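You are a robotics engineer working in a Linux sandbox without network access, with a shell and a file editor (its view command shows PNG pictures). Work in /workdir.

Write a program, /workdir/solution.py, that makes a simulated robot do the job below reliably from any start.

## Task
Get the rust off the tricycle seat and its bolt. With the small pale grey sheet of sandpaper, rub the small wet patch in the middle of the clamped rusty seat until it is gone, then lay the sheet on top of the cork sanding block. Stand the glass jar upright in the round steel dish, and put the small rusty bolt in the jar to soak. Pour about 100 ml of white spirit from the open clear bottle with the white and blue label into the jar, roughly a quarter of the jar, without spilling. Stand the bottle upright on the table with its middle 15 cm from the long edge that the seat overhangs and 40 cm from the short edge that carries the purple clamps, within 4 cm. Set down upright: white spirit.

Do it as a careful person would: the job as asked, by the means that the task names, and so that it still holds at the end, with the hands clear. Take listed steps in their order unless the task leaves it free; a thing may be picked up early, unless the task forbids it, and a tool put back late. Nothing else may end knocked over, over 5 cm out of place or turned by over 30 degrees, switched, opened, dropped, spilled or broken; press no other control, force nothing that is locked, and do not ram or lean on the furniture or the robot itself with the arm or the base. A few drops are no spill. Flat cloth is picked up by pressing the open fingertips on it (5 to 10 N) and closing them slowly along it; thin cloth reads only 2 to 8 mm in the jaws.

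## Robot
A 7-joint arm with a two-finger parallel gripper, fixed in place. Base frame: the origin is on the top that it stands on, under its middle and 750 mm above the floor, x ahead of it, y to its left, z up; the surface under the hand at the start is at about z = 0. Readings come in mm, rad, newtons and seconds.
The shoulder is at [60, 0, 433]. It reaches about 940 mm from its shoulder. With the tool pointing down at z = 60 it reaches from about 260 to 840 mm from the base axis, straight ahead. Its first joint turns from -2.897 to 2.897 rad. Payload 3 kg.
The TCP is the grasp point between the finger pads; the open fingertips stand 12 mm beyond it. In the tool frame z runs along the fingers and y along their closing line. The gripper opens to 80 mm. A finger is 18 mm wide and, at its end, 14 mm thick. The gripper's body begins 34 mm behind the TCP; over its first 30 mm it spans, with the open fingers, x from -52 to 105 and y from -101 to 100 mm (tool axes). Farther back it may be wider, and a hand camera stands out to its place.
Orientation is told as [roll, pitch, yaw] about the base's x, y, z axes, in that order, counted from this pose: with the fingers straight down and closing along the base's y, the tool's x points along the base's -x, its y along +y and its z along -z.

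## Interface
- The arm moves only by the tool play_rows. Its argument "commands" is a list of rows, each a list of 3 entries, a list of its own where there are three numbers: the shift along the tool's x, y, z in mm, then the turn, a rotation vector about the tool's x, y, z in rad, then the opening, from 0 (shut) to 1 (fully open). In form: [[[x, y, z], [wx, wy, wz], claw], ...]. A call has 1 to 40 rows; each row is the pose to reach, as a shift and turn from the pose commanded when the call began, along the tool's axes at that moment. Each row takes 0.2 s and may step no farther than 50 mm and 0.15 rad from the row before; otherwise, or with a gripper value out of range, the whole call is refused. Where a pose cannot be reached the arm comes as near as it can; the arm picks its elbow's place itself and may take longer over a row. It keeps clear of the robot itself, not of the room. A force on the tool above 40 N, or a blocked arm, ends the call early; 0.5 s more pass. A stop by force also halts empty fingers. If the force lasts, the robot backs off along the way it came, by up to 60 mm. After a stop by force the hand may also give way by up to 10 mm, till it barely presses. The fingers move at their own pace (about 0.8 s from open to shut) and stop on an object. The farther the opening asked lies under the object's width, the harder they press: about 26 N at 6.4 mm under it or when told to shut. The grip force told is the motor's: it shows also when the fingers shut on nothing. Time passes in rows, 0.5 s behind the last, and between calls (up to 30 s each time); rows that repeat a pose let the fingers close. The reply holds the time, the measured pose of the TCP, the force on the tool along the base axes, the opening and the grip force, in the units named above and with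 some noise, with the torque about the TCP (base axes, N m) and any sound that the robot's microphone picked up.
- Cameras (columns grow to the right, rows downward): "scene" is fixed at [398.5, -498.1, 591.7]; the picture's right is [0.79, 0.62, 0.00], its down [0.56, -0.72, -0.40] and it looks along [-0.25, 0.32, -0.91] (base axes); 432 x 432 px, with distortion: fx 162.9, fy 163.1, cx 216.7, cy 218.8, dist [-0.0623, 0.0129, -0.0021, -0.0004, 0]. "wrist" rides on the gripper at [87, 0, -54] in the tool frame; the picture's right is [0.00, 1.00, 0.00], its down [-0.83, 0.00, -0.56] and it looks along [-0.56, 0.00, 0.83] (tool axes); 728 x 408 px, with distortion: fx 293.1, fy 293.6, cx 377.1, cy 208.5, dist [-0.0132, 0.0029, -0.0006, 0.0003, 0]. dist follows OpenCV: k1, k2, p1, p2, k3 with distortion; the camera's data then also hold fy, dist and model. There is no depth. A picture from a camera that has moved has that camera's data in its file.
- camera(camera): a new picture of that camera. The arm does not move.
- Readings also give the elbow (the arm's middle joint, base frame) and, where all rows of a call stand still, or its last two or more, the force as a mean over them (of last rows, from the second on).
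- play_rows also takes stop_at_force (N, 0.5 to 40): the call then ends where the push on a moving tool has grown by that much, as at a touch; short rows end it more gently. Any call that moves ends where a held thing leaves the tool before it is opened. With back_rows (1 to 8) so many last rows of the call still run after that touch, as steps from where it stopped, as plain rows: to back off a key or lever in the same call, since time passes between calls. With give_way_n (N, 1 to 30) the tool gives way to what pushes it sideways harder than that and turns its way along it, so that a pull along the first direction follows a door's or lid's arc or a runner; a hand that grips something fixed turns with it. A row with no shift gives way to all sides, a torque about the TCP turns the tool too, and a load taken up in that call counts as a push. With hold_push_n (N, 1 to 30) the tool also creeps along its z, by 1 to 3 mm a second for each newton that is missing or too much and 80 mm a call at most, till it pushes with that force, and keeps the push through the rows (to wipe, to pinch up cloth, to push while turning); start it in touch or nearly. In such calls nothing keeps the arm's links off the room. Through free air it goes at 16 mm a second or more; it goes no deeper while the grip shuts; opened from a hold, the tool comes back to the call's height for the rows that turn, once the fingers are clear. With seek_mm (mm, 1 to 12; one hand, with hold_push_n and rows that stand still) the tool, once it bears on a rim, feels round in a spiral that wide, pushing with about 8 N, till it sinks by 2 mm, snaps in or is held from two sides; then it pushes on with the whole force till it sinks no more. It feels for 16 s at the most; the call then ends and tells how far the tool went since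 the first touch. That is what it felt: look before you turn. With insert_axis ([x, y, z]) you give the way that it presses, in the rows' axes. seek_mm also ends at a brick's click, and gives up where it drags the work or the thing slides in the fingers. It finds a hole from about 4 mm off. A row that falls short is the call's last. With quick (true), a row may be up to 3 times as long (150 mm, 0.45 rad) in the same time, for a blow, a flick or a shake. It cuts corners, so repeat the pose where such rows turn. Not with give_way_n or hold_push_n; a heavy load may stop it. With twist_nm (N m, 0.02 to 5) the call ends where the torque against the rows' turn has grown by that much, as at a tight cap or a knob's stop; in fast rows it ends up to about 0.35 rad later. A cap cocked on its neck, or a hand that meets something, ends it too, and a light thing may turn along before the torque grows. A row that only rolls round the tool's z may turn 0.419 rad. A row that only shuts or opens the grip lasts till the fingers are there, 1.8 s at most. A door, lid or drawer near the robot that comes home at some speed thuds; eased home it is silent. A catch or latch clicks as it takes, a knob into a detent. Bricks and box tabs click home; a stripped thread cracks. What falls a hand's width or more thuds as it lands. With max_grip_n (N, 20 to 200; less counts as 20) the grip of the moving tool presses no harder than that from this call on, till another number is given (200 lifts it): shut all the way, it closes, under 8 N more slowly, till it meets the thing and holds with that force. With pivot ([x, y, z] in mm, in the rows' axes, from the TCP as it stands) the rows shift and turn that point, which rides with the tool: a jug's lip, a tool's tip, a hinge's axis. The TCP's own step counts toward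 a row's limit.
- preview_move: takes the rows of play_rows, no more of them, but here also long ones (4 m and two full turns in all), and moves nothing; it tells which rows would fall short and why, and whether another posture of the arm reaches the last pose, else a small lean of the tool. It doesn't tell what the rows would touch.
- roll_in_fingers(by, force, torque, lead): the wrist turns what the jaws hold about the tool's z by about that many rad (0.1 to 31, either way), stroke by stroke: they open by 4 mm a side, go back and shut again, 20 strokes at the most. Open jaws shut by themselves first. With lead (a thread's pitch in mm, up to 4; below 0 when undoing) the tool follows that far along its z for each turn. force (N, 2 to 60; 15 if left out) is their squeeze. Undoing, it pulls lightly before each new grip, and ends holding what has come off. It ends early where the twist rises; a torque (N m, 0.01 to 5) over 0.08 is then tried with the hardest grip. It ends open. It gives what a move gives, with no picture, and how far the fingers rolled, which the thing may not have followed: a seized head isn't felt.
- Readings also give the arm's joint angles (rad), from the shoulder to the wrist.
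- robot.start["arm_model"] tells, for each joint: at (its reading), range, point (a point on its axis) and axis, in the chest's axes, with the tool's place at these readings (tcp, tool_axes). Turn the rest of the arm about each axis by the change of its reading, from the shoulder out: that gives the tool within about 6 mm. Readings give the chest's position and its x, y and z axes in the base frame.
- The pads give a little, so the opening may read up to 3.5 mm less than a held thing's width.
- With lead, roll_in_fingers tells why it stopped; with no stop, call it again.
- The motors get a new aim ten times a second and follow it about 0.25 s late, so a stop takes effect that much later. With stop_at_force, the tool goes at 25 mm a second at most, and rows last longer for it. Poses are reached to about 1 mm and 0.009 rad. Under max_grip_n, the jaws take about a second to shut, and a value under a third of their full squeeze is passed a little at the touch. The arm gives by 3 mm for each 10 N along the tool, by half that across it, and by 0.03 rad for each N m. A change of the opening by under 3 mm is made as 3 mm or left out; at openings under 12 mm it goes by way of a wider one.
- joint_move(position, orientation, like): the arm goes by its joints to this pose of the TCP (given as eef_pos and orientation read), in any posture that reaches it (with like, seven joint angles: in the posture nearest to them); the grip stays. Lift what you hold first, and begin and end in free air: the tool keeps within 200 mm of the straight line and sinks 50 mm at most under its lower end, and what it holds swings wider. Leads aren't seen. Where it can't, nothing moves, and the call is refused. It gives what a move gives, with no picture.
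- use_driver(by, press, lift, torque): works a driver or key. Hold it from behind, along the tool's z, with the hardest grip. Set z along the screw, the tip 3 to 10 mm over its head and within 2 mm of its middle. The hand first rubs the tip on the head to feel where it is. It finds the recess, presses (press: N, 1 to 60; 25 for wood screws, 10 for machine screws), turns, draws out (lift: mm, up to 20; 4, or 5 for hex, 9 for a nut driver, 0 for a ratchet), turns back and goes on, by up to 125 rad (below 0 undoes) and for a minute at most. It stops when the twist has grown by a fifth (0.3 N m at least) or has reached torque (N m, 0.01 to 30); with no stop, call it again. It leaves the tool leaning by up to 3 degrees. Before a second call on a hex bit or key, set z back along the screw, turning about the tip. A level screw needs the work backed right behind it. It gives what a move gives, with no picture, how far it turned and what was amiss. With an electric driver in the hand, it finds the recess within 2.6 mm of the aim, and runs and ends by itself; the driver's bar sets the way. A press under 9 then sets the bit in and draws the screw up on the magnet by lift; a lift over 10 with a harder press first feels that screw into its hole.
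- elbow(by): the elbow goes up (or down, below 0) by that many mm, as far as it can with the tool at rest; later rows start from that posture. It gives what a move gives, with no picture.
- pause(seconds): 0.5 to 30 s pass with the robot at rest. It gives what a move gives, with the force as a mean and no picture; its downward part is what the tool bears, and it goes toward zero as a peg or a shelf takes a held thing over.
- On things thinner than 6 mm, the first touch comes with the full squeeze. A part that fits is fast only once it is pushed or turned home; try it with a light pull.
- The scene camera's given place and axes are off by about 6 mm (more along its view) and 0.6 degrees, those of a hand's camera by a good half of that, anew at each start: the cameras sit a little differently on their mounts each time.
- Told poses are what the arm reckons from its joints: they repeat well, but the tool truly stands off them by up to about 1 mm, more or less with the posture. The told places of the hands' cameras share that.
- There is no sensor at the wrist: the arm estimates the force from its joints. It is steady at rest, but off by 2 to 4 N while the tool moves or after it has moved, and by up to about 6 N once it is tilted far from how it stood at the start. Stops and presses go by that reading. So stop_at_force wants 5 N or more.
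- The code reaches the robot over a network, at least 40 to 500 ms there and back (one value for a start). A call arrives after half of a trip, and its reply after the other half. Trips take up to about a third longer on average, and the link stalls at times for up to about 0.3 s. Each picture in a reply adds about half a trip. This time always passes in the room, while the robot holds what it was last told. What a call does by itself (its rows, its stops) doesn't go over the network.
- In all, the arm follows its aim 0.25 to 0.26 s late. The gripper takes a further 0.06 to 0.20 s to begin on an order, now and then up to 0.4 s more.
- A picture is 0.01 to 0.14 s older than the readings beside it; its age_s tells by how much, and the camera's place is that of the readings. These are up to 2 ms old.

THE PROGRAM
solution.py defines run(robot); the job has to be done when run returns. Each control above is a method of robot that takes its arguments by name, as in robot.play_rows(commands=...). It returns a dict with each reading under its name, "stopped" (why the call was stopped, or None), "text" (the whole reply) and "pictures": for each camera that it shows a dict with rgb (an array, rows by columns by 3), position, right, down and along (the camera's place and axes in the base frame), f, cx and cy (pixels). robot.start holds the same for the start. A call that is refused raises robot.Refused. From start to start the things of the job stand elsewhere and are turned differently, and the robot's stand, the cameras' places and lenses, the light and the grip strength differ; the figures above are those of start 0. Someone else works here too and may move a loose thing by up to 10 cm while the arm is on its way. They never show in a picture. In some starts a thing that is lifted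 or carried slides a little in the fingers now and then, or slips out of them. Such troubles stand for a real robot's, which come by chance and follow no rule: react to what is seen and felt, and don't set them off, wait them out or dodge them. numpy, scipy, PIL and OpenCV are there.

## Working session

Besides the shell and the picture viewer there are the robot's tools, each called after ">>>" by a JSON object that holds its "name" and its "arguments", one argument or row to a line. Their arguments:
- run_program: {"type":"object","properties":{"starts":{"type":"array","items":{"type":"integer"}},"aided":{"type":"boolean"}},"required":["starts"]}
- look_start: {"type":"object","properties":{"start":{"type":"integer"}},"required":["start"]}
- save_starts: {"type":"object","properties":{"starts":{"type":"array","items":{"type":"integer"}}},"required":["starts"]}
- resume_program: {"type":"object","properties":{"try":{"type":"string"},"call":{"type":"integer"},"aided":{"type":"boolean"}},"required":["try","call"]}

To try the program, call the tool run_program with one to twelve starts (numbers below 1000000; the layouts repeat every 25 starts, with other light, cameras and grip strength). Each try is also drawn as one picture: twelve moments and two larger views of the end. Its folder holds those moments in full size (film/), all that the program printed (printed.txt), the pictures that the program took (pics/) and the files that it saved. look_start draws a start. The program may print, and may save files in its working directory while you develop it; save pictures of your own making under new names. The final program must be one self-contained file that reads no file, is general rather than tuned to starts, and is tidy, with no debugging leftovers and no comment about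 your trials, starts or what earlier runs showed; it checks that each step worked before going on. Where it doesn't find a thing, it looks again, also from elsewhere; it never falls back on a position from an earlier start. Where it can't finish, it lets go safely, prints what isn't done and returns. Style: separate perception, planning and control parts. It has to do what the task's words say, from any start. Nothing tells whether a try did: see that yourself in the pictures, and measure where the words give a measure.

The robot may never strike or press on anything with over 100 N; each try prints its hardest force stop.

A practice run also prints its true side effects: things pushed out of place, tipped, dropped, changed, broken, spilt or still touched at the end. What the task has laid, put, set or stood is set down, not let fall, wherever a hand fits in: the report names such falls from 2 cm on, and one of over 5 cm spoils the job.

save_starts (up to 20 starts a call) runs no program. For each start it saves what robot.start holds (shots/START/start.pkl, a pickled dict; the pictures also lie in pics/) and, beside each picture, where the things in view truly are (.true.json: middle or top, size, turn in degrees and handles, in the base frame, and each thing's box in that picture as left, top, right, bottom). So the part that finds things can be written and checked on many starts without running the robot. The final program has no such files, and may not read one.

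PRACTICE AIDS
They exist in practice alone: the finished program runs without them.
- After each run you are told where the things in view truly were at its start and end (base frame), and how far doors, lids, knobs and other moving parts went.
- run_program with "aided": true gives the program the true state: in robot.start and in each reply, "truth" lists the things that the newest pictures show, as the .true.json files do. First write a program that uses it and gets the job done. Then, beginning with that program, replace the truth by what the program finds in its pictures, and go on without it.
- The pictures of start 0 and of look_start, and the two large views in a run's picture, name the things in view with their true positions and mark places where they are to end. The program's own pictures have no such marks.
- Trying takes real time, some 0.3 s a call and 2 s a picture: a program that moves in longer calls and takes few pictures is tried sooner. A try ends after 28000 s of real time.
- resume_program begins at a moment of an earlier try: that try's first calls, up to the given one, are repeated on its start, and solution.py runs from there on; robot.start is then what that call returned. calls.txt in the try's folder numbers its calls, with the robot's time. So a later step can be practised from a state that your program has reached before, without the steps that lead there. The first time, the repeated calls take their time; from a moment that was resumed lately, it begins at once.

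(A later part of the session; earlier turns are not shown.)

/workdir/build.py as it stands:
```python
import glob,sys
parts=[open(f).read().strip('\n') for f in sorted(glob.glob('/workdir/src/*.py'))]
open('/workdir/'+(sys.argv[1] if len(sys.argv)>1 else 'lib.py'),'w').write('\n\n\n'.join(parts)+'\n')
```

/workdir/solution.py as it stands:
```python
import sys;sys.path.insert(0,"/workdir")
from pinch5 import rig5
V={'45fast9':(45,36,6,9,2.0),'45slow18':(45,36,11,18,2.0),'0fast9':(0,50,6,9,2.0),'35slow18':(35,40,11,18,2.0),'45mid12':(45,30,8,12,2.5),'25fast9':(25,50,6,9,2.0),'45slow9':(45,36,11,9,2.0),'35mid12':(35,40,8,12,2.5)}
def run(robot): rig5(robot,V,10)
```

>>> {"name": "run_program", "arguments": {
  "starts": [425,450,475,437],
  "aided": true
}}

```text
start 425: the program ran to its end; ended at 161 s after 81 calls; force stops 2, the hardest at 40 N; side effects: none; picture: runs/070_start425/film.png
truly, at the start (base frame, mm): sandpaper middle [354.0, -184.0, 1.0], its own corners [[360.0, -138.0, 0.0], [315.0, -209.0, 0.0], [347.0, -229.0, 0.0], [392.0, -158.0, 0.0]], 100% lying open; sanding block middle [455.0, -281.0, 15.0], turned -117.0 degrees; glass jar middle [332.0, 158.0, 50.0], turned -11.0 degrees; steel parts dish middle [156.0, -243.0, 21.0], turned 32.0 degrees; white spirit bottle middle [367.0, -418.0, 122.0], turned 123.0 degrees; work table top [43.0, -495.0, 0.0], turned -135.0 degrees; tricycle seat middle [632.0, -208.0, 8.0], turned -135.0 degrees; lamp head middle [194.0, -535.0, 218.0], turned to 0.0 degrees (shut -30.0, open 30.0); side bar clamp middle [609.0, -51.0, -112.0], turned -122.0 degrees; corner bar clamp middle [729.0, -162.0, -112.0], turned -133.0 degrees
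truly, at the end (base frame, mm): sandpaper middle [337.0, -179.0, 4.0], its own corners [[315.0, -147.0, 9.0], [326.0, -219.0, 3.0], [356.0, -208.0, 12.0], [353.0, -142.0, 7.0]], 86% lying open; sanding block middle [455.0, -281.0, 15.0], turned -117.0 degrees; glass jar middle [332.0, 158.0, 50.0], turned -11.0 degrees; steel parts dish middle [156.0, -243.0, 21.0], turned 32.0 degrees; white spirit bottle middle [367.0, -418.0, 122.0], turned 123.0 degrees; work table top [43.0, -495.0, 0.0], turned -135.0 degrees; side bar clamp middle [609.0, -51.0, -112.0], turned -122.0 degrees; tricycle seat middle [632.0, -208.0, 8.0], turned -135.0 degrees; side clamp jaw middle [627.0, -22.0, -72.0], slid to 45.6 (shut 0.0, open 195.0); battery pack middle [64.0, -403.0, 28.0], turned -135.0 degrees; cordless drill middle [44.0, -423.0, 146.0], turned -135.0 degrees; battery pack middle [189.0, -539.0, 28.0], turned 43.0 degrees; work lamp middle [189.0, -539.0, 142.0], turned 43.0 degrees; corner bar clamp middle [729.0, -162.0, -112.0], turned -133.0 degrees; cordless drill gear slider middle [51.0, -416.0, 238.0], slid to 0.0 (shut 0.0, open 14.0); lamp head middle [194.0, -535.0, 218.0], turned to 0.0 degrees (shut -30.0, open 30.0)
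truly, parts that move: lamp head turns from -30 (shut) to 30 (open) degrees: 0 at the start, 0 to 0 on the way, 0 at the end; side clamp release lever turns from 0 (shut) to 12 (open) degrees: -0 at the start, -0 to -0 on the way, -0 at the end; side clamp jaw slides from 0 (shut) to 195 (open) mm: 45.6 at the start, 45.6 to 45.6 on the way, 45.6 at the end; corner clamp release lever turns from 0 (shut) to 12 (open) degrees: -0 at the start, -0 to -0 on the way, -0 at the end; corner clamp jaw slides from 0 (shut) to 195 (open) mm: 45.6 at the start, 45.6 to 45.6 on the way, 45.6 at the end; cordless drill gear slider slides from 0 (shut) to 14 (open) mm: 0 at the start, 0 to 0 on the way, 0 at the end

start 450: the program ran to its end; ended at 108 s after 63 calls; force stops 0; side effects: none; picture: runs/070_start450/film.png
truly, at the start (base frame, mm): sandpaper middle [354.0, -184.0, 1.0], its own corners [[360.0, -138.0, 0.0], [315.0, -209.0, 0.0], [347.0, -229.0, 0.0], [392.0, -158.0, 0.0]], 100% lying open; sanding block middle [455.0, -281.0, 15.0], turned -117.0 degrees; glass jar middle [332.0, 158.0, 50.0], turned -11.0 degrees; steel parts dish middle [156.0, -243.0, 21.0], turned 32.0 degrees; white spirit bottle middle [367.0, -418.0, 122.0], turned 123.0 degrees; work table top [43.0, -495.0, 0.0], turned -135.0 degrees; tricycle seat middle [632.0, -208.0, 8.0], turned -135.0 degrees; lamp head middle [194.0, -535.0, 218.0], turned to 0.0 degrees (shut -30.0, open 30.0); side bar clamp middle [609.0, -51.0, -112.0], turned -122.0 degrees; cordless drill gear slider middle [51.0, -416.0, 238.0], slid to 0.0 (shut 0.0, open 14.0)
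truly, at the end (base frame, mm): sandpaper middle [341.0, -176.0, 8.0], its own corners [[328.0, -142.0, 20.0], [317.0, -203.0, 20.0], [353.0, -211.0, 18.0], [365.0, -148.0, 20.0]], 86% lying open; sanding block middle [455.0, -281.0, 15.0], turned -117.0 degrees; glass jar middle [332.0, 158.0, 50.0], turned -11.0 degrees; steel parts dish middle [156.0, -243.0, 21.0], turned 32.0 degrees; white spirit bottle middle [367.0, -418.0, 122.0], turned 123.0 degrees; work table top [43.0, -495.0, 0.0], turned -135.0 degrees; side bar clamp middle [609.0, -51.0, -112.0], turned -122.0 degrees; tricycle seat middle [632.0, -208.0, 8.0], turned -135.0 degrees; side clamp jaw middle [627.0, -22.0, -72.0], slid to 45.6 (shut 0.0, open 195.0); battery pack middle [64.0, -403.0, 28.0], turned -135.0 degrees; cordless drill middle [44.0, -423.0, 146.0], turned -135.0 degrees; battery pack middle [189.0, -539.0, 28.0], turned 43.0 degrees; work lamp middle [189.0, -539.0, 142.0], turned 43.0 degrees; corner bar clamp middle [729.0, -162.0, -112.0], turned -133.0 degrees; cordless drill gear slider middle [51.0, -416.0, 238.0], slid to 0.0 (shut 0.0, open 14.0); lamp head middle [194.0, -535.0, 218.0], turned to 0.0 degrees (shut -30.0, open 30.0)
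truly, parts that move: lamp head turns from -30 (shut) to 30 (open) degrees: 0 at the start, 0 to 0 on the way, 0 at the end; cordless drill gear slider slides from 0 (shut) to 14 (open) mm: 0 at the start, 0 to 0 on the way, 0 at the end; side clamp release lever turns from 0 (shut) to 12 (open) degrees: -0 at the start, -0 to -0 on the way, -0 at the end; side clamp jaw slides from 0 (shut) to 195 (open) mm: 45.6 at the start, 45.6 to 45.6 on the way, 45.6 at the end; side clamp trigger turns from 0 (shut) to 17 (open) degrees: -0 at the start, -0 to -0 on the way, -0 at the end; corner clamp jaw slides from 0 (shut) to 195 (open) mm: 45.6 at the start, 45.6 to 45.6 on the way, 45.6 at the end

start 475: the program ran to its end; ended at 123 s after 58 calls; force stops 0; side effects: none; picture: runs/070_start475/film.png
truly, at the start (base frame, mm): sandpaper middle [354.0, -184.0, 1.0], its own corners [[360.0, -138.0, 0.0], [315.0, -209.0, 0.0], [347.0, -229.0, 0.0], [392.0, -158.0, 0.0]], 100% lying open; sanding block middle [455.0, -281.0, 15.0], turned -117.0 degrees; glass jar middle [332.0, 158.0, 50.0], turned -11.0 degrees; steel parts dish middle [156.0, -243.0, 21.0], turned 32.0 degrees; white spirit bottle middle [367.0, -418.0, 122.0], turned 123.0 degrees; work table top [43.0, -495.0, 0.0], turned -135.0 degrees; lamp head middle [194.0, -535.0, 218.0], turned to 0.0 degrees (shut -30.0, open 30.0); lamp button middle [207.0, -523.0, 145.0], slid to -0.0 (shut 0.0, open 4.0); cordless drill gear slider middle [51.0, -416.0, 238.0], slid to 0.0 (shut 0.0, open 14.0); work lamp middle [189.0, -539.0, 142.0], turned 43.0 degrees; cordless drill middle [44.0, -423.0, 146.0], turned -135.0 degrees; grey primer can cap middle [165.0, -667.0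, 186.0], turned -125.0 degrees; battery pack middle [189.0, -539.0, 28.0], turned 43.0 degrees; battery pack middle [64.0, -403.0, 28.0], turned -135.0 degrees; cordless drill wire brush middle [-58.0, -525.0, 202.0], turned to 0.0 degrees (shut 0.0, open 360.0); grey primer spray can middle [165.0, -667.0, 90.0], turned -125.0 degrees
truly, at the end (base frame, mm): sandpaper middle [343.0, -177.0, 4.0], its own corners [[373.0, -154.0, 4.0], [303.0, -179.0, 4.0], [326.0, -205.0, 14.0], [368.0, -158.0, 8.0]], 65% lying open; sanding block middle [455.0, -281.0, 15.0], turned -117.0 degrees; steel parts dish middle [156.0, -243.0, 21.0], turned 32.0 degrees; white spirit bottle middle [367.0, -418.0, 122.0], turned 123.0 degrees; work table top [43.0, -495.0, 0.0], turned -135.0 degrees; side bar clamp middle [609.0, -51.0, -112.0], turned -122.0 degrees; tricycle seat middle [632.0, -208.0, 8.0], turned -135.0 degrees; battery pack middle [64.0, -403.0, 28.0], turned -135.0 degrees; side clamp jaw middle [627.0, -22.0, -72.0], slid to 45.6 (shut 0.0, open 195.0); cordless drill middle [44.0, -423.0, 146.0], turned -135.0 degrees; battery pack middle [189.0, -539.0, 28.0], turned 43.0 degrees; work lamp middle [189.0, -539.0, 142.0], turned 43.0 degrees; cordless drill gear slider middle [51.0, -416.0, 238.0], slid to 0.0 (shut 0.0, open 14.0); lamp head middle [194.0, -535.0, 218.0], turned to 0.0 degrees (shut -30.0, open 30.0); corner bar clamp middle [729.0, -162.0, -112.0], turned -133.0 degrees; corner clamp jaw middle [752.0, -138.0, -72.0], slid to 45.6 (shut 0.0, open 195.0)
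truly, parts that move: lamp head turns from -30 (shut) to 30 (open) degrees: 0 at the start, 0 to 0 on the way, 0 at the end; lamp button slides from 0 (shut) to 4 (open) mm: -0 at the start, -0 to -0 on the way, -0 at the end; cordless drill gear slider slides from 0 (shut) to 14 (open) mm: 0 at the start, 0 to 0 on the way, 0 at the end; cordless drill wire brush turns from 0 (shut) to 360 (open) degrees: 0 at the start, 0 to 0 on the way, 0 at the end; side clamp release lever turns from 0 (shut) to 12 (open) degrees: -0 at the start, -0 to -0 on the way, -0 at the end; side clamp jaw slides from 0 (shut) to 195 (open) mm: 45.6 at the start, 45.6 to 45.6 on the way, 45.6 at the end; corner clamp jaw slides from 0 (shut) to 195 (open) mm: 45.6 at the start, 45.6 to 45.6 on the way, 45.6 at the end

start 437: the program ran to its end; ended at 140 s after 76 calls; force stops 5, the hardest at 40 N; side effects: none; picture: runs/070_start437/film.png
truly, at the start (base frame, mm): sandpaper middle [380.0, 70.0, 1.0], its own corners [[352.0, 107.0, 0.0], [371.0, 25.0, 0.0], [408.0, 33.0, 0.0], [389.0, 115.0, 0.0]], 100% lying open; sanding block middle [470.0, 56.0, 15.0], turned 13.0 degrees; glass jar middle [107.0, 275.0, 50.0], turned -153.0 degrees; steel parts dish middle [168.0, -203.0, 21.0], turned -82.0 degrees; white spirit bottle middle [498.0, -163.0, 122.0], turned -175.0 degrees; lamp head middle [515.0, -291.0, 218.0], turned to 0.0 degrees (shut -30.0, open 30.0); lamp button middle [516.0, -274.0, 145.0], slid to -0.0 (shut 0.0, open 4.0); work lamp middle [515.0, -298.0, 142.0], turned 88.0 degrees; cordless drill middle [330.0, -318.0, 146.0], turned -90.0 degrees; grey primer can cap middle [588.0, -405.0, 186.0], turned -80.0 degrees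; tricycle seat middle [594.0, 250.0, 8.0], turned -90.0 degrees
truly, at the end (base frame, mm): sandpaper middle [384.0, 70.0, 6.0], its own corners [[351.0, 85.0, 9.0], [389.0, 34.0, 12.0], [417.0, 58.0, 7.0], [381.0, 106.0, 14.0]], 84% lying open; sanding block middle [482.0, 60.0, 15.0], turned 10.0 degrees; glass jar middle [107.0, 275.0, 50.0], turned -153.0 degrees; steel parts dish middle [168.0, -203.0, 21.0], turned -82.0 degrees; white spirit bottle middle [498.0, -163.0, 122.0], turned -175.0 degrees; tricycle seat middle [594.0, 250.0, 8.0], turned -90.0 degrees; side bar clamp middle [467.0, 345.0, -112.0], turned -77.0 degrees; side clamp release lever middle [458.0, 383.0, -40.0], turned to -0.0 degrees (shut 0.0, open 12.0); side clamp jaw middle [459.0, 377.0, -72.0], slid to 45.6 (shut 0.0, open 195.0); corner bar clamp middle [630.0, 351.0, -112.0], turned -88.0 degrees; side clamp trigger middle [447.0, 430.0, -93.0], turned to -0.0 degrees (shut 0.0, open 17.0); work lamp middle [515.0, -298.0, 142.0], turned 88.0 degrees; cordless drill middle [330.0, -318.0, 146.0], turned -90.0 degrees; corner clamp release lever middle [629.0, 389.0, -40.0], turned to -0.0 degrees (shut 0.0, open 12.0); lamp head middle [515.0, -291.0, 218.0], turned to 0.0 degrees (shut -30.0, open 30.0); corner clamp jaw middle [629.0, 384.0, -72.0], slid to 45.6 (shut 0.0, open 195.0)
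truly, parts that move: lamp head turns from -30 (shut) to 30 (open) degrees: 0 at the start, 0 to 0 on the way, 0 at the end; lamp button slides from 0 (shut) to 4 (open) mm: -0 at the start, -0 to -0 on the way, -0 at the end; side clamp release lever turns from 0 (shut) to 12 (open) degrees: -0 at the start, -0 to -0 on the way, -0 at the end; side clamp jaw slides from 0 (shut) to 195 (open) mm: 45.6 at the start, 45.6 to 45.6 on the way, 45.6 at the end; side clamp trigger turns from 0 (shut) to 17 (open) degrees: -0 at the start, -0 to -0 on the way, -0 at the end; corner clamp release lever turns from 0 (shut) to 12 (open) degrees: -0 at the start, -0 to -0 on the way, -0 at the end; corner clamp jaw slides from 0 (shut) to 195 (open) mm: 45.6 at the start, 45.6 to 45.6 on the way, 45.6 at the end
```

```bash
cd /workdir; cat runs/070_*/dev.txt; cat pinch5.py; wc -l src/*
```

```text
45mid12   no stop=None L84 z1 w0.0 g32 sw 0.0
25fast9   OK stop=None L84 z1 w2.6 g9 [ 1  7 19 31] top 4 sw 0.0
45slow9   OK stop=3 L77 z11 w2.2 g16 [ 6  7 21 27] top 1 sw 0.0
35mid12   OK stop=4 L72 z10 w2.2 g7 [13 16 19 31] top -4 sw 0.0
crumpled
45fast9   no stop=7 L84 z1 w0.0 g8 sw 0.0
45slow18  OK stop=None L83 z4 w2.0 g22 [13 14 26 29] top 1 sw 0.0
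0fast9    OK stop=7 L83 z8 w2.2 g7 [25 27 27 27] top 8 sw 0.0
35slow18  OK stop=None L80 z11 w2.0 g21 [ 1 17 21 28] top -1 sw 0.0
Traceback (most recent call last):
  File "/workdir/pinch5.py", line 28, in rig5
    _,g=go(0,18+10*n)
        ~~^^^^^^^^^^^
  File "/workdir/pinch5.py", line 16, in go
    arm.grip(O);w,r=job.scout.go(ways);return holds[w],r[1]
                    ~~~~~~~~~~~~^^^^^^
  File "/workdir/lib.py", line 1926, in go
    way, plan = self.planner.choose(self.arm.pose, self.arm.joints, ways)
                ~~~~~~~~~~~~~~~~~~~^^^^^^^^^^^^^^^^^^^^^^^^^^^^^^^^^^^^^^
  File "/workdir/lib.py", line 1370, in choose
    raise NoWay("there is no clear way for the arm")
lib.NoWay: there is no clear way for the arm

45fast9   no stop=None L84 z1 w0.0 g11 sw 0.0
45slow18  no stop=None L84 z1 w0.0 g17 sw 0.0
0fast9    OK stop=None L84 z1 w2.4 g4 [27 28 28 28] top 8 sw 0.0
35slow18  OK stop=None L79 z9 w2.0 g24 [13 18 22 24] top -3 sw 0.0
crumpled
45mid12   no stop=None L84 z1 w0.0 g26 sw 0.2
25fast9   OK stop=None L84 z2 w2.4 g6 [ 0 12 19 27] top 4 sw 0.3
45slow9   OK stop=None L74 z15 w2.4 g32 [-7 -4 16 27] top 7 sw 0.3
crumpled
"""Aided rig: pinch trials by skew, opening, rows, drag and depth; fold quality from the true corners."""
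from pinch2 import *
def rig5(robot,variants,count):
  try:
    job=Job(robot);sc=job.scene;arm=job.arm;W,yaw,th,fx=world(S);home=W(-440,0,0)
    sc.things=dict(th,sheet=replace(sheet_of(W,yaw),place=home))
    sc.seat=Solid(W(-622,240,16),85,16);sc.clutter=U(fx);sc.corner=Corner(W(-720,270,0),heading(yaw),heading(yaw-np.pi/2));sc.middle=home
    def truth():
        t=[t for t in robot.camera(camera='wrist')['truth'] if t['name']=='sandpaper'][0]
        c=np.array(t['own_corners']);e=np.roll(c,-1,0)-c;k=state.setdefault('k',np.linalg.norm(e,axis=1).argmax());L=np.linalg.norm(e,axis=1)
        sc.things['sheet']=replace(sc.things['sheet'],place=at_height(c.mean(0),0),yaw=bearing(e[k]-e[(k+2)%4]));return c,(L[k]+L[(k+2)%4])/2,t['top_z'],t['lies_open']
    def go(skew,O):
        holds=[SheetHold(0,s*skew*DEG) for s in (1,-1)];ways=[]
        for h in holds:
            h.OPENING=O;st=h.take(sc.things['sheet'],sc.obstacles('sheet'));ways.append([replace(st,routes=st.routes[:,[1,2,3,4]],heights=(0,),costs=0.0)])
        arm.grip(O);w,r=job.scout.go(ways);return holds[w],r[1]
    def spread(first,to):
        with suppress(Trouble):
            o=np.r_[[first]*4,np.linspace(max(first,4),to,10)];d=-heading(outward(arm.place))*0.8
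            arm.press([shifted(arm.pose,d*(i+1)) for i in range(len(o))],4.5,o)
        arm.opening=arm.width;arm.move(raised(arm.pose,45),step=15)
    state={};names=list(variants);k=(S//25*3+S)%len(names);names=(names[k:]+names[:k])*3;go(0,50)
    for name in names[:count]:
        skew,O,rows,drag,depth=variants[name]
        for n in range(3):
            c,L0,z0,op=truth()
            if L0>78 and z0<7 or n==2: break
            _,g=go(0,18+10*n)
            with suppress(Trouble): arm.touch(g,12)
            spread(arm.width,62)
        if L0<70: note('crumpled');return
        hold,g=go(skew,O);arm.touch(g,8);q=arm.joints
        o=np.r_[np.linspace(O,15,rows-3),0,0,0];first=raised(arm.pose,-depth);P=np.linspace(first,shifted(first,-heading(outward(g))*drag),rows+1)[1:]
        st=row_of(arm.rows([*P,raised(P[-1],5),raised(P[-1],12)],np.r_[o,0,0]))
        if st: arm.grip(0.0)
        arm.follow(raised(arm.pose,35),step=10);c,L,z,op=truth();ok=1<=arm.width<=9 and z>25;t=(c-arm.place)@arm.axes
        note(f"{name:9}",'OK' if ok else 'no',f"stop={st} L{L0:.0f} z{z0:.0f} w{arm.width:.1f} g{arm.reading['grip_force']:.0f}",*([np.sort(t[:,2]).round().astype(int),f'top {z-arm.place[2]:.0f}'] if ok else []),f'sw {job.scout.planner.kin.swivel(q)[0]:.1f}')
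        if ok:
            d=shifted(g,at_height(home+heading(outward(home))*12-g[:3],0));arm.move(raised(d,35),raised(d,12),step=15)
            with suppress(Trouble): arm.touch(d,12)
            spread(0,O+8)
  except Exception: note(traceback.format_exc())
    97 src/a_head.py
    52 src/b_things.py
   194 src/c_view.py
   240 src/d_find.py
   147 src/e_room.py
   120 src/f_bottle.py
   153 src/g_scene.py
    93 src/k_kin.py
   261 src/p_plan.py
   354 src/q_routes.py
   158 src/r_arm.py
   127 src/s_scout.py
   347 src/t_job.py
  2343 total
```

```bash
cd /workdir; python build.py solution.py; cat src/t_job.py src/r_arm.py
```

```text
class Pouring:
    """Tips the held bottle over the jar, and tells from the shore line in it how much has run out."""

    VOLUMES = np.arange(2.5, 700, 2.5)
    CLEAR_SHORE = 0.5

    def __init__(self, arm, scout):
        self.arm, self.scout = arm, scout
        self.full = self.left = self.lay_path = None
        self.tilt, self.head = 0.0, 3.0

    def tip(self, tilt, turn=0.06):
        waypoints, self.tilt = self.lay_path().between(self.tilt, tilt), tilt
        self.arm.move(waypoints, step=15, turn=turn)

    def gauge(self, tilts, least, most):
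        """The volume in the bottle and how clearly it shows; the tilts end before one at which it would run out."""
        hold, evidences = self.scout.hold, []
        volumes = self.VOLUMES[(self.VOLUMES >= least) & (self.VOLUMES <= most)]
        volume, clearness = 0.0, 0.0
        for tilt in tilts:
            if len(evidences) > 1 and clearness > self.CLEAR_SHORE and volume > Liquid(tilt).kept(1.0):
                break
            self.tip(tilt)
            self.arm.pause(1.0)
            view = self.scout.view()
            hold.refit(view)
            evidences.append(shore_evidence(view, hold.bottle, volumes))
            evidence = np.mean(evidences, 0)
            volume, clearness = volumes[evidence.argmax()], evidence.max()
        return volume, clearness

    def pour_once(self, wanted):
        """Lets most of what is too much in the bottle run out, and measures what is left."""
        aim = wanted + 0.12 * (self.left - wanted)
        tilt = min(tilt_keeping(aim, self.head), PourPath.TILTS[-1])
        self.tip(min(tilt_keeping(self.left, 2.0), tilt))
        self.tip(tilt, 0.002)
        self.arm.pause(4.0)
        expected = min(Liquid(tilt).kept(self.head), self.left)
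        tilts = tilt_keeping(expected, 0.0) - np.array([2, 6, 10]) * DEG
        volume, clearness = self.gauge(tilts, Liquid(tilt).kept(-2.0) - 10, self.left + 8)
        self.left = volume if clearness > 0.5 * self.CLEAR_SHORE else expected
        self.head = min(np.arange(0, 10, 0.25), key=lambda head: abs(Liquid(tilt).kept(head) - self.left))

    def run(self, lay_path):
        """The path is laid anew for each move, since the bottle may shift in the fingers."""
        self.lay_path, self.tilt = lay_path, 0.0
        try:
            if self.full is None:
                self.full = self.left = self.gauge(np.array([76, 82, 86, 88]) * DEG, 50, 450)[0]
            wanted = max(self.full - POUR_VOLUME, 0.0)
            for _ in range(6):
                if self.left < wanted + 6:
                    break
                self.pour_once(wanted)
        finally:
            self.tip(0.0)
        if abs(self.full - self.left - POUR_VOLUME) > 25:
            raise Trouble(f"about {self.full - self.left:.0f} ml have run out")


class Job:
    """The steps of the job. Each can be begun again from wherever trouble has left things."""

    ATTEMPTS = 5
    THIN_REST = 0.5

    def __init__(self, robot):
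        self.troubles = (Trouble, robot.Refused)
        self.arm, self.scene = Arm(robot), Scene()
        self.scout = Scout(self.arm, Planner(Kinematics(robot.start)), self.scene)
        self.pouring = Pouring(self.arm, self.scout)
        self.patch = None
        self.pinch_depths = itertools.cycle((2.0, 2.7, 1.5))

    @property
    def steps(self):
        return [("finding the things on the bench", self.scout.survey),
                ("rubbing the wet patch off the seat", self.rub_patch),
                ("laying the sheet on the block", self.lay_sheet),
                ("standing the jar in the dish", self.stand_jar),
                ("putting the bolt in the jar", self.soak_bolt),
                ("pouring the white spirit into the jar", self.pour),
                ("standing the bottle at its place", self.stand_bottle)]

    def run(self):
        for number, (_, step) in enumerate(self.steps):
            if not self.attempt(self.clear_doubts, step):
                self.attempt(self.let_go)
                print("Not done:", "; ".join(words for words, _ in self.steps[number:]))
                return
        print("The job is done.")

    def attempt(self, *steps):
        for count in range(self.ATTEMPTS):
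            try:
                for step in steps:
                    step()
                return True
            except self.troubles as trouble:
                print("Trouble:", trouble)
                if isinstance(trouble, Lost):
                    break
                self.recover(trouble)
                if count and isinstance(trouble, NoWay) and self.scout.hold:
                    self.scene.unsure.add(self.scout.hold.NAME)
        return False

    def clear_doubts(self):
        """Looks for the things in doubt; what is held is set down first if it is one, or has to stay upright."""
        for name in [name for name in self.scene.things if name in self.scene.unsure]:
            if self.scout.hold and (self.scout.hold.UPRIGHT or self.scout.hold.NAME == name):
                self.let_go()
            with suppress(Lost):
                self.scout.locate(name)

    def holds_still(self):
        hold = self.scout.hold
        return hold is not None and hold.WIDTHS[0] <= self.arm.width <= hold.WIDTHS[1]

    def check_grip(self):
        if not self.holds_still():
            raise Trouble(f"the {self.scout.hold.NAME} is not in the fingers")

    def recover(self, trouble):
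        """Notes a dead end, or a lost thing as lying somewhere under the hand, and backs the hand off."""
        arm, hold, things = self.arm, self.scout.hold, self.scene.things
        try:
            if isinstance(trouble, FellShort):
                self.scout.planner.dead_ends.append(arm.joints)
            if isinstance(trouble, (FellShort, NoWay)):
                arm.raise_elbow()
            if hold is not None and not self.holds_still():
                self.scout.hold = None
                if hold.NAME == "bolt" and self.scene.jar_in_dish and apart(arm.place, things["jar"].place) < 28:
                    del things["bolt"]
                else:
                    self.scene.lose(hold.NAME, arm.place)
                    arm.grip(hold.OPENING)
            if self.scout.hold is None and arm.place[2] < 250:
                arm.follow(shifted(arm.pose, -60 * arm.axes[:, 2]), step=15)
            arm.follow(raised(arm.pose, np.clip(300 - arm.place[2], 0, 50)), step=15)
        except self.troubles as trouble:
            print("Trouble in backing off:", trouble)

    def let_go(self):
        """Sets down what is held on a free part of the bench."""
        hold = self.scout.hold
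        if hold is not None:
            spots = self.scene.bare_spots(hold.NAME)
            self.set_down(self.scout.go([[hold.put(spot, self.scout.obstacles())] for spot in spots])[1])

    def pick(self, holds, then):
        """Takes a thing, unless it is held, in the hold that best suits the stages that follow."""
        if self.scout.hold is not None:
            return self.scout.hold
        arm, name = self.arm, holds[0].NAME
        arm.grip(holds[0].OPENING)

        def ways(thing):
            return [[hold.take(thing, self.scene.obstacles(name)), *then(hold)] for hold in holds]

        way, (_, near, grasp, *_, lifted) = self.scout.approach(name, ways)
        hold = holds[way]
        arm.opening = hold.OPENING
        arm.move(near, step=25)
        if name == "sheet":
            arm.touch(grasp, 6)
            arm.pinch(at_height(lifted[:3] - grasp[:3], 0), next(self.pinch_depths))
        else:
            if name == "bottle":
                grasp = self.line_up(hold, grasp)
            if (arm.feel(grasp, 6.0, 8.0) or 0) > 4:
                self.scene.unsure.add(name)
                raise Trouble(f"the hand met something on its way to the {name}")
            arm.grip(hold.WIDTHS[1] + 4 if name != "bottle" else FULL_OPENING)
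            arm.shut(hold.SQUEEZE)
        self.scout.hold = hold
        self.check_grip()
        if self.scene.things[name].place[2] == 0:
            self.scene.vacated.setdefault(name, self.scene.things[name].place)
        arm.move(raised(arm.pose, lifted[2] - arm.place[2]), step=10)
        self.check_grip()
        return hold

    def line_up(self, hold, grasp):
        """Centres the open fingers on the bottle from right before it; returns the pose for the grasp."""
        view = self.scout.view()
        middle = grasp[:3] + axes_of(grasp) @ hold.bottle.middle
        guess = BottlePose((middle - view.hand_place) @ view.hand_axes, UP @ view.hand_axes)
        seen, score = fit_bottle(view, guess, np.array([1.0, 3.0, 3.0, 1e-3, 2e-3, 2e-3]))
        if score < 1.5:
            self.scene.unsure.add("bottle")
            raise Trouble("the bottle is not before the fingers")
        shift = at_height(view.placed(seen).middle - middle, 0)
        self.arm.move(shifted(grasp, shift - heading(grasp[3]) * 55), step=15)
        return shifted(grasp, shift)

    def set_down(self, route):
        """Lowers what is held along a route till it rests, lets it go and draws the hand back."""
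        arm, hold = self.arm, self.scout.hold
        _, near, down, *away = route
        arm.move(near, step=15)
        self.check_grip()
        foot = down[:3] - hold.at(np.zeros(3), down[3])[:3]
        arm.touch(down, *hold.SLACK)
        self.scout.hold = None
        self.scene.expect(hold.NAME, foot)
        if hold.NAME == "sheet":
            arm.stroke(np.r_[0, np.linspace(4, hold.RELEASE_OPENING, 14), [hold.RELEASE_OPENING] * 2], 5.0)
        else:
            arm.grip(hold.RELEASE_OPENING)
        arm.move(away[0], step=12)
        arm.move(away[1], step=25)

    def inspect_seat(self, target, used=()):
        self.scout.look_from(target, 165, (22, 27, 34, 45), used)
        return self.scout.view_past_load()

    def find_patch(self):
        used = []
        for _ in range(3):
            patch = Patch(self.inspect_seat(self.scene.seat.place, used), self.scene.seat.place)
            if patch.contrast > Patch.PLAIN:
                return patch
            used.append(self.arm.angles[0])
        raise Trouble("the wet patch is not to be seen")

    def take_sheet(self):
        others, block = self.scene.obstacles, self.scene.things["block"]
        return self.pick(SheetHold.all(), lambda hold: [hold.wipe(self.patch.place, others("sheet", "seat")),
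                                                        hold.lay(block, others("sheet", "block"))])

    def rub_patch(self):
        """The sheet rests on the liquid till it has soaked, goes round, and is drawn off slowly."""
        arm = self.arm
        self.patch = self.patch or self.find_patch()
        hold, spot = self.take_sheet(), self.patch.place
        for _ in range(3):
            _, (_, down, _, end, lifted) = self.scout.go([[hold.wipe(spot, self.scout.obstacles("seat"))]])
            arm.move(raised(down, 25), step=20)
            arm.touch(down, 8)
            arm.rub(np.vstack([[down] * 20, hold.circles(down), np.linspace(down, end, 56)]), 4.5)
            arm.move(lifted, step=15)
            self.check_grip()
            share, spot = self.patch.rest(self.inspect_seat(self.patch.place))
            if share < self.THIN_REST:
                return
        print("A thin film is left on the seat that the sheet does not take up.")

    def lay_sheet(self):
        hold = self.take_sheet()
        self.set_down(self.scout.approach("block", lambda block: [[hold.lay(block, self.scout.obstacles("block"))]])[1])
        block, sheet = self.scout.see("block"), self.scout.see("sheet")
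        if sheet.place[2] < block.top or block.distance(at_height(sheet.place, 0)) > -8:
            raise Trouble("the sheet does not lie well on the block")

    def make_room(self):
        """Moves the bolt aside if the jar, once in the dish, would leave the hand no way to it."""
        scout, things = self.scout, self.scene.things
        if scout.hold is None and "bolt" in things:
            jar = Solid(JarHold.spot(things["dish"], things["bolt"]), JAR_RADIUS + 10, DISH_FLOOR + JAR_HEIGHT)
            solids = scout.obstacles("bolt", "jar") + [jar]
            if not scout.can_go([[hold.take(things["bolt"], solids)] for hold in BoltHold.all()]):
                self.pick(BoltHold.all(), lambda hold: [])
        if isinstance(scout.hold, BoltHold):
            self.let_go()
            scout.see("bolt")

    def stand_jar(self):
        things = self.scene.things

        def into(dish, hold):
            return [hold.put(hold.spot(dish, things.get("bolt")), self.scene.obstacles("jar"))]

        self.make_room()
        hold = self.pick(JarHold.all(), lambda hold: into(things["dish"], hold))
        self.set_down(self.scout.approach("dish", lambda dish: [into(dish, hold)])[1])
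        self.scout.see("jar")
        if not self.scene.jar_in_dish:
            raise Trouble("the jar does not stand in the dish")

    def drop_bolt(self):
        """The fingers open only a little in the jar's neck, and shut again to feel that the bolt has left."""
        arm = self.arm
        _, (_, near, down, *away) = self.scout.approach("jar", lambda jar: [
            [hold.drop(jar, self.scout.obstacles("jar"))] for hold in BoltHold.all()])
        arm.move(near, step=15)
        self.check_grip()
        if (arm.feel(down, 4.0, 5.0) or 0) > 15:
            raise Trouble("the bolt does not go into the jar's mouth")
        arm.grip(BoltHold.DROP_OPENING)
        arm.grip(0.0)
        if self.holds_still():
            raise Trouble("the bolt has not left the fingers")
        self.scout.hold = None
        del self.scene.things["bolt"]
        arm.move(away[0], step=12)
        arm.move(away[1], step=25)

    def soak_bolt(self):
        if "bolt" in self.scene.things:
            self.pick(BoltHold.all(), lambda hold: [])
            self.drop_bolt()
        self.scout.see("jar")

    def bottle_stages(self, hold, slant=None):
        """Pouring at a slant, if one is given, and standing the bottle at its place."""
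        scene = self.scene
        spot = scene.free_spot(scene.bottle_goal, "bottle")
        pour = [hold.pour(scene.things["jar"], scene.obstacles("bottle", "jar"), slant)] if slant else []
        return [*pour, hold.put(spot, scene.obstacles("bottle"))]

    def check_jar(self, hold):
        """Makes sure that the jar is still under the bottle, if the arm has room for a glance."""
        jar = self.scene.things["jar"]
        with suppress(NoWay):
            _, (_, aside, back) = self.scout.go([[hold.glance(self.arm.pose, jar, self.scout.obstacles())]])
            self.arm.move(aside, **hold.PACE)
            view = self.scout.view()
            hold.refit(view)
            seen = self.scene.look_for("jar", view, jar.place, hold.NAME)
            self.arm.move(back, **hold.PACE)
            if seen is None or np.linalg.norm(seen.place - jar.place) > 12:
                self.scene.unsure |= {"dish", "jar"}
                raise Trouble("the jar is not under the bottle")

    def pour(self):
        if not self.scene.jar_in_dish:
            self.stand_jar()
        hold = self.pick(BottleHold.all(), lambda hold: self.bottle_stages(hold, hold.slant))
        way, route = self.scout.go([self.bottle_stages(hold, slant) for slant in hold.SLANTS])
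        self.check_jar(hold)
        self.check_grip()
        yaw, slant = self.arm.angles[0], np.copysign(hold.SLANTS[way], route[1, 5] - route[0, 5])
        self.pouring.run(partial(PourPath, hold, self.scene.things["jar"], yaw, slant, self.scout.obstacles("jar")))

    def stand_bottle(self):
        hold = self.pick(BottleHold.all(), self.bottle_stages)
        self.set_down(self.scout.go([self.bottle_stages(hold)])[1])
        if apart(self.scout.see("bottle").place, self.scene.bottle_goal) > GOAL_TOLERANCE:
            raise Trouble("the bottle does not stand at its place")


def run(robot):
    Job(robot).run()
# ----------------------------------------------------------------------------------------------------------------------
# Control
# ----------------------------------------------------------------------------------------------------------------------

class Arm:
    """Drives the robot through poses and keeps its newest readings."""

    FIRM_GRIP, DRAG_STEP = 12.0, 1.6

    def __init__(self, robot):
        self.robot = robot
        self.reading = robot.start
        self.angles = np.array([robot.start["orientation"][2], 0.0, 0.0])
        self.opening = FULL_OPENING
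        self.idle_push = 0.0

    @property
    def place(self):
        return np.array(self.reading["eef_pos"], float)

    @property
    def axes(self):
        return Rotation.from_euler("xyz", self.reading["orientation"]).as_matrix() @ TOOL_DOWN

    @property
    def pose(self):
        return np.r_[self.place, self.angles]

    @property
    def joints(self):
        return np.array(self.reading["joint angles"], float)

    @property
    def width(self):
        return self.reading["gripper_width"]

    def rows(self, poses, openings=None, **options):
        """One row for each pose. Returns why the call was stopped, or None."""
        poses = np.atleast_2d(poses)
        openings = np.broadcast_to(self.opening if openings is None else openings, len(poses))
        place, axes = self.place, self.axes
        commands = [[(axes.T @ (row[:3] - place)).tolist(), rotvec(axes.T @ turned).tolist(),
                     float(opening / FULL_OPENING)]
                    for row, turned, opening in zip(poses, axes_of(poses), openings)]
        self.reading = self.robot.play_rows(commands=commands, **options)
        self.opening = self.width if self.reading["stopped"] and np.ptp(openings) else openings[-1]
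        passed = np.vstack([np.r_[place, self.angles], poses])[::-1]
        self.angles = passed[np.linalg.norm(rotvec(self.axes.T @ axes_of(passed)), axis=1).argmin(), 3:]
        return self.reading["stopped"]

    def follow(self, waypoints, step=40.0, turn=0.12, **options):
        """Goes through the waypoints by at most step mm and turn rad a row, starting and ending softly."""
        path = np.vstack([self.pose, waypoints])
        change = np.diff(path, axis=0)
        time = np.r_[0, np.cumsum(np.maximum(np.linalg.norm(change[:, :3], axis=1) / step,
                                             np.abs(change[:, 3:]).sum(1) / turn) + 1e-6)]
        count = int(np.ceil(time[-1])) + 1
        paces = np.r_[0.5, np.ones(count - 2), 0.5]
        moments = np.cumsum(paces) / paces.sum() * time[-1]
        poses = np.array([np.interp(moments, time, column) for column in path.T]).T
        for part in np.array_split(poses, (count + 39) // 40):
            stopped = self.rows(part, **options)
            if stopped:
                return stopped
            if np.linalg.norm(self.place - part[-1, :3]) > 12 and "hold_push_n" not in options:
                raise FellShort("the arm fell short")
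        return None

    def move(self, *waypoints, **pace):
        stopped = self.follow(np.vstack(waypoints), **pace)
        if stopped:
            raise Trouble(f"a move was stopped: {stopped}")

    def jump(self, tool_pose, posture):
        with warnings.catch_warnings(action="ignore"):
            orientation = Rotation.from_matrix(axes_of(tool_pose) @ TOOL_DOWN).as_euler("xyz")
        self.reading = self.robot.joint_move(position=tool_pose[:3].tolist(), orientation=orientation.tolist(),
                                             like=posture.tolist())
        self.angles = tool_pose[3:]

    def enter(self, plan, **pace):
        """Brings the tool to the first pose of the plan's route; tells whether the robot agreed to that."""
        self.move(plan.transit, **pace)
        if plan.entry is not None:
            try:
                self.jump(plan.route[0], plan.entry)
            except self.robot.Refused:
                return False
            plan.route = plan.route[1:]
            self.move(plan.route[0], **pace)
        return True

    def feel(self, tool_pose, step=3.0, force=6.0):
        """Goes gently toward a pose; returns how far from it something was met, or None."""
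        for _ in range(2):
            if not self.follow(tool_pose, step, stop_at_force=force):
                return None
            short = float(np.linalg.norm(self.place - tool_pose[:3]))
            if short < 14:
                break
        return short

    def touch(self, down, early=25.0, late=8.0):
        """Comes down till what is held, or the fingers, rest on something about at a pose."""
        self.idle_push = self.reading["force"][2]
        short = self.feel(raised(down, -late), force=5.0)
        if short is None or short > early + late:
            raise Trouble("the hand did not come to rest where it should")

    def press(self, poses, force, openings=None):
        """Rows under a steady push straight down, counted from what the arm read in free air before the touch."""
        push = float(np.clip(self.idle_push + force, 1, 12))
        stopped = self.rows(poses, openings, hold_push_n=push, insert_axis=(self.axes.T @ -UP).tolist())
        if stopped:
            raise Trouble(f"pressing was stopped: {stopped}")

    def pinch(self, drag, depth):
        """Presses the fingertips in by a depth, shuts them during a steady drag, and lifts them off at once."""
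        count = max(round(np.linalg.norm(drag) / self.DRAG_STEP), 6)
        openings = np.r_[np.linspace(self.opening, 15, count - 3), 0, 0, 0]
        first = raised(self.pose, -depth)
        poses = np.linspace(first, shifted(first, drag), count + 1)[1:]
        if self.rows([*poses, raised(poses[-1], 5), raised(poses[-1], 12)], np.r_[openings, 0, 0]):
            self.grip(0.0)

    def stroke(self, openings, force):
        """Slides the fingers along what they rest on, once the push has built up; more lightly if they bounce."""
        openings = np.r_[[openings[0]] * 5, openings]
        for share in (1.0, 0.7, 0.55):
            with suppress(Trouble):
                return self.press([self.pose] * len(openings), share * force, openings)
        raise Trouble("the fingers do not slide under a steady push")

    def rub(self, poses, force):
        """Follows level poses at the height where the push holds the tool."""
        for part in np.array_split(poses, (len(poses) + 39) // 40):
            self.press(raised(part, self.place[2] - part[0, 2]), force)

    def grip(self, opening):
        self.rows(self.pose, opening)

    def shut(self, squeeze):
        """Shuts the fingers in one stroke, which gives their full squeeze, up to a limit."""
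        for _ in range(2):
            self.rows([self.pose] * 2, 0.0, max_grip_n=squeeze)
            if self.reading["grip_force"] > self.FIRM_GRIP:
                return
            self.grip(min(self.width + 10, FULL_OPENING))
        raise Trouble("the fingers do not squeeze")

    def raise_elbow(self):
        self.reading = self.robot.elbow(by=120.0)

    def pause(self, seconds):
        self.reading = self.robot.pause(seconds=seconds)

    def picture(self):
        return self.robot.camera(camera="wrist")["pictures"]["wrist"]
```

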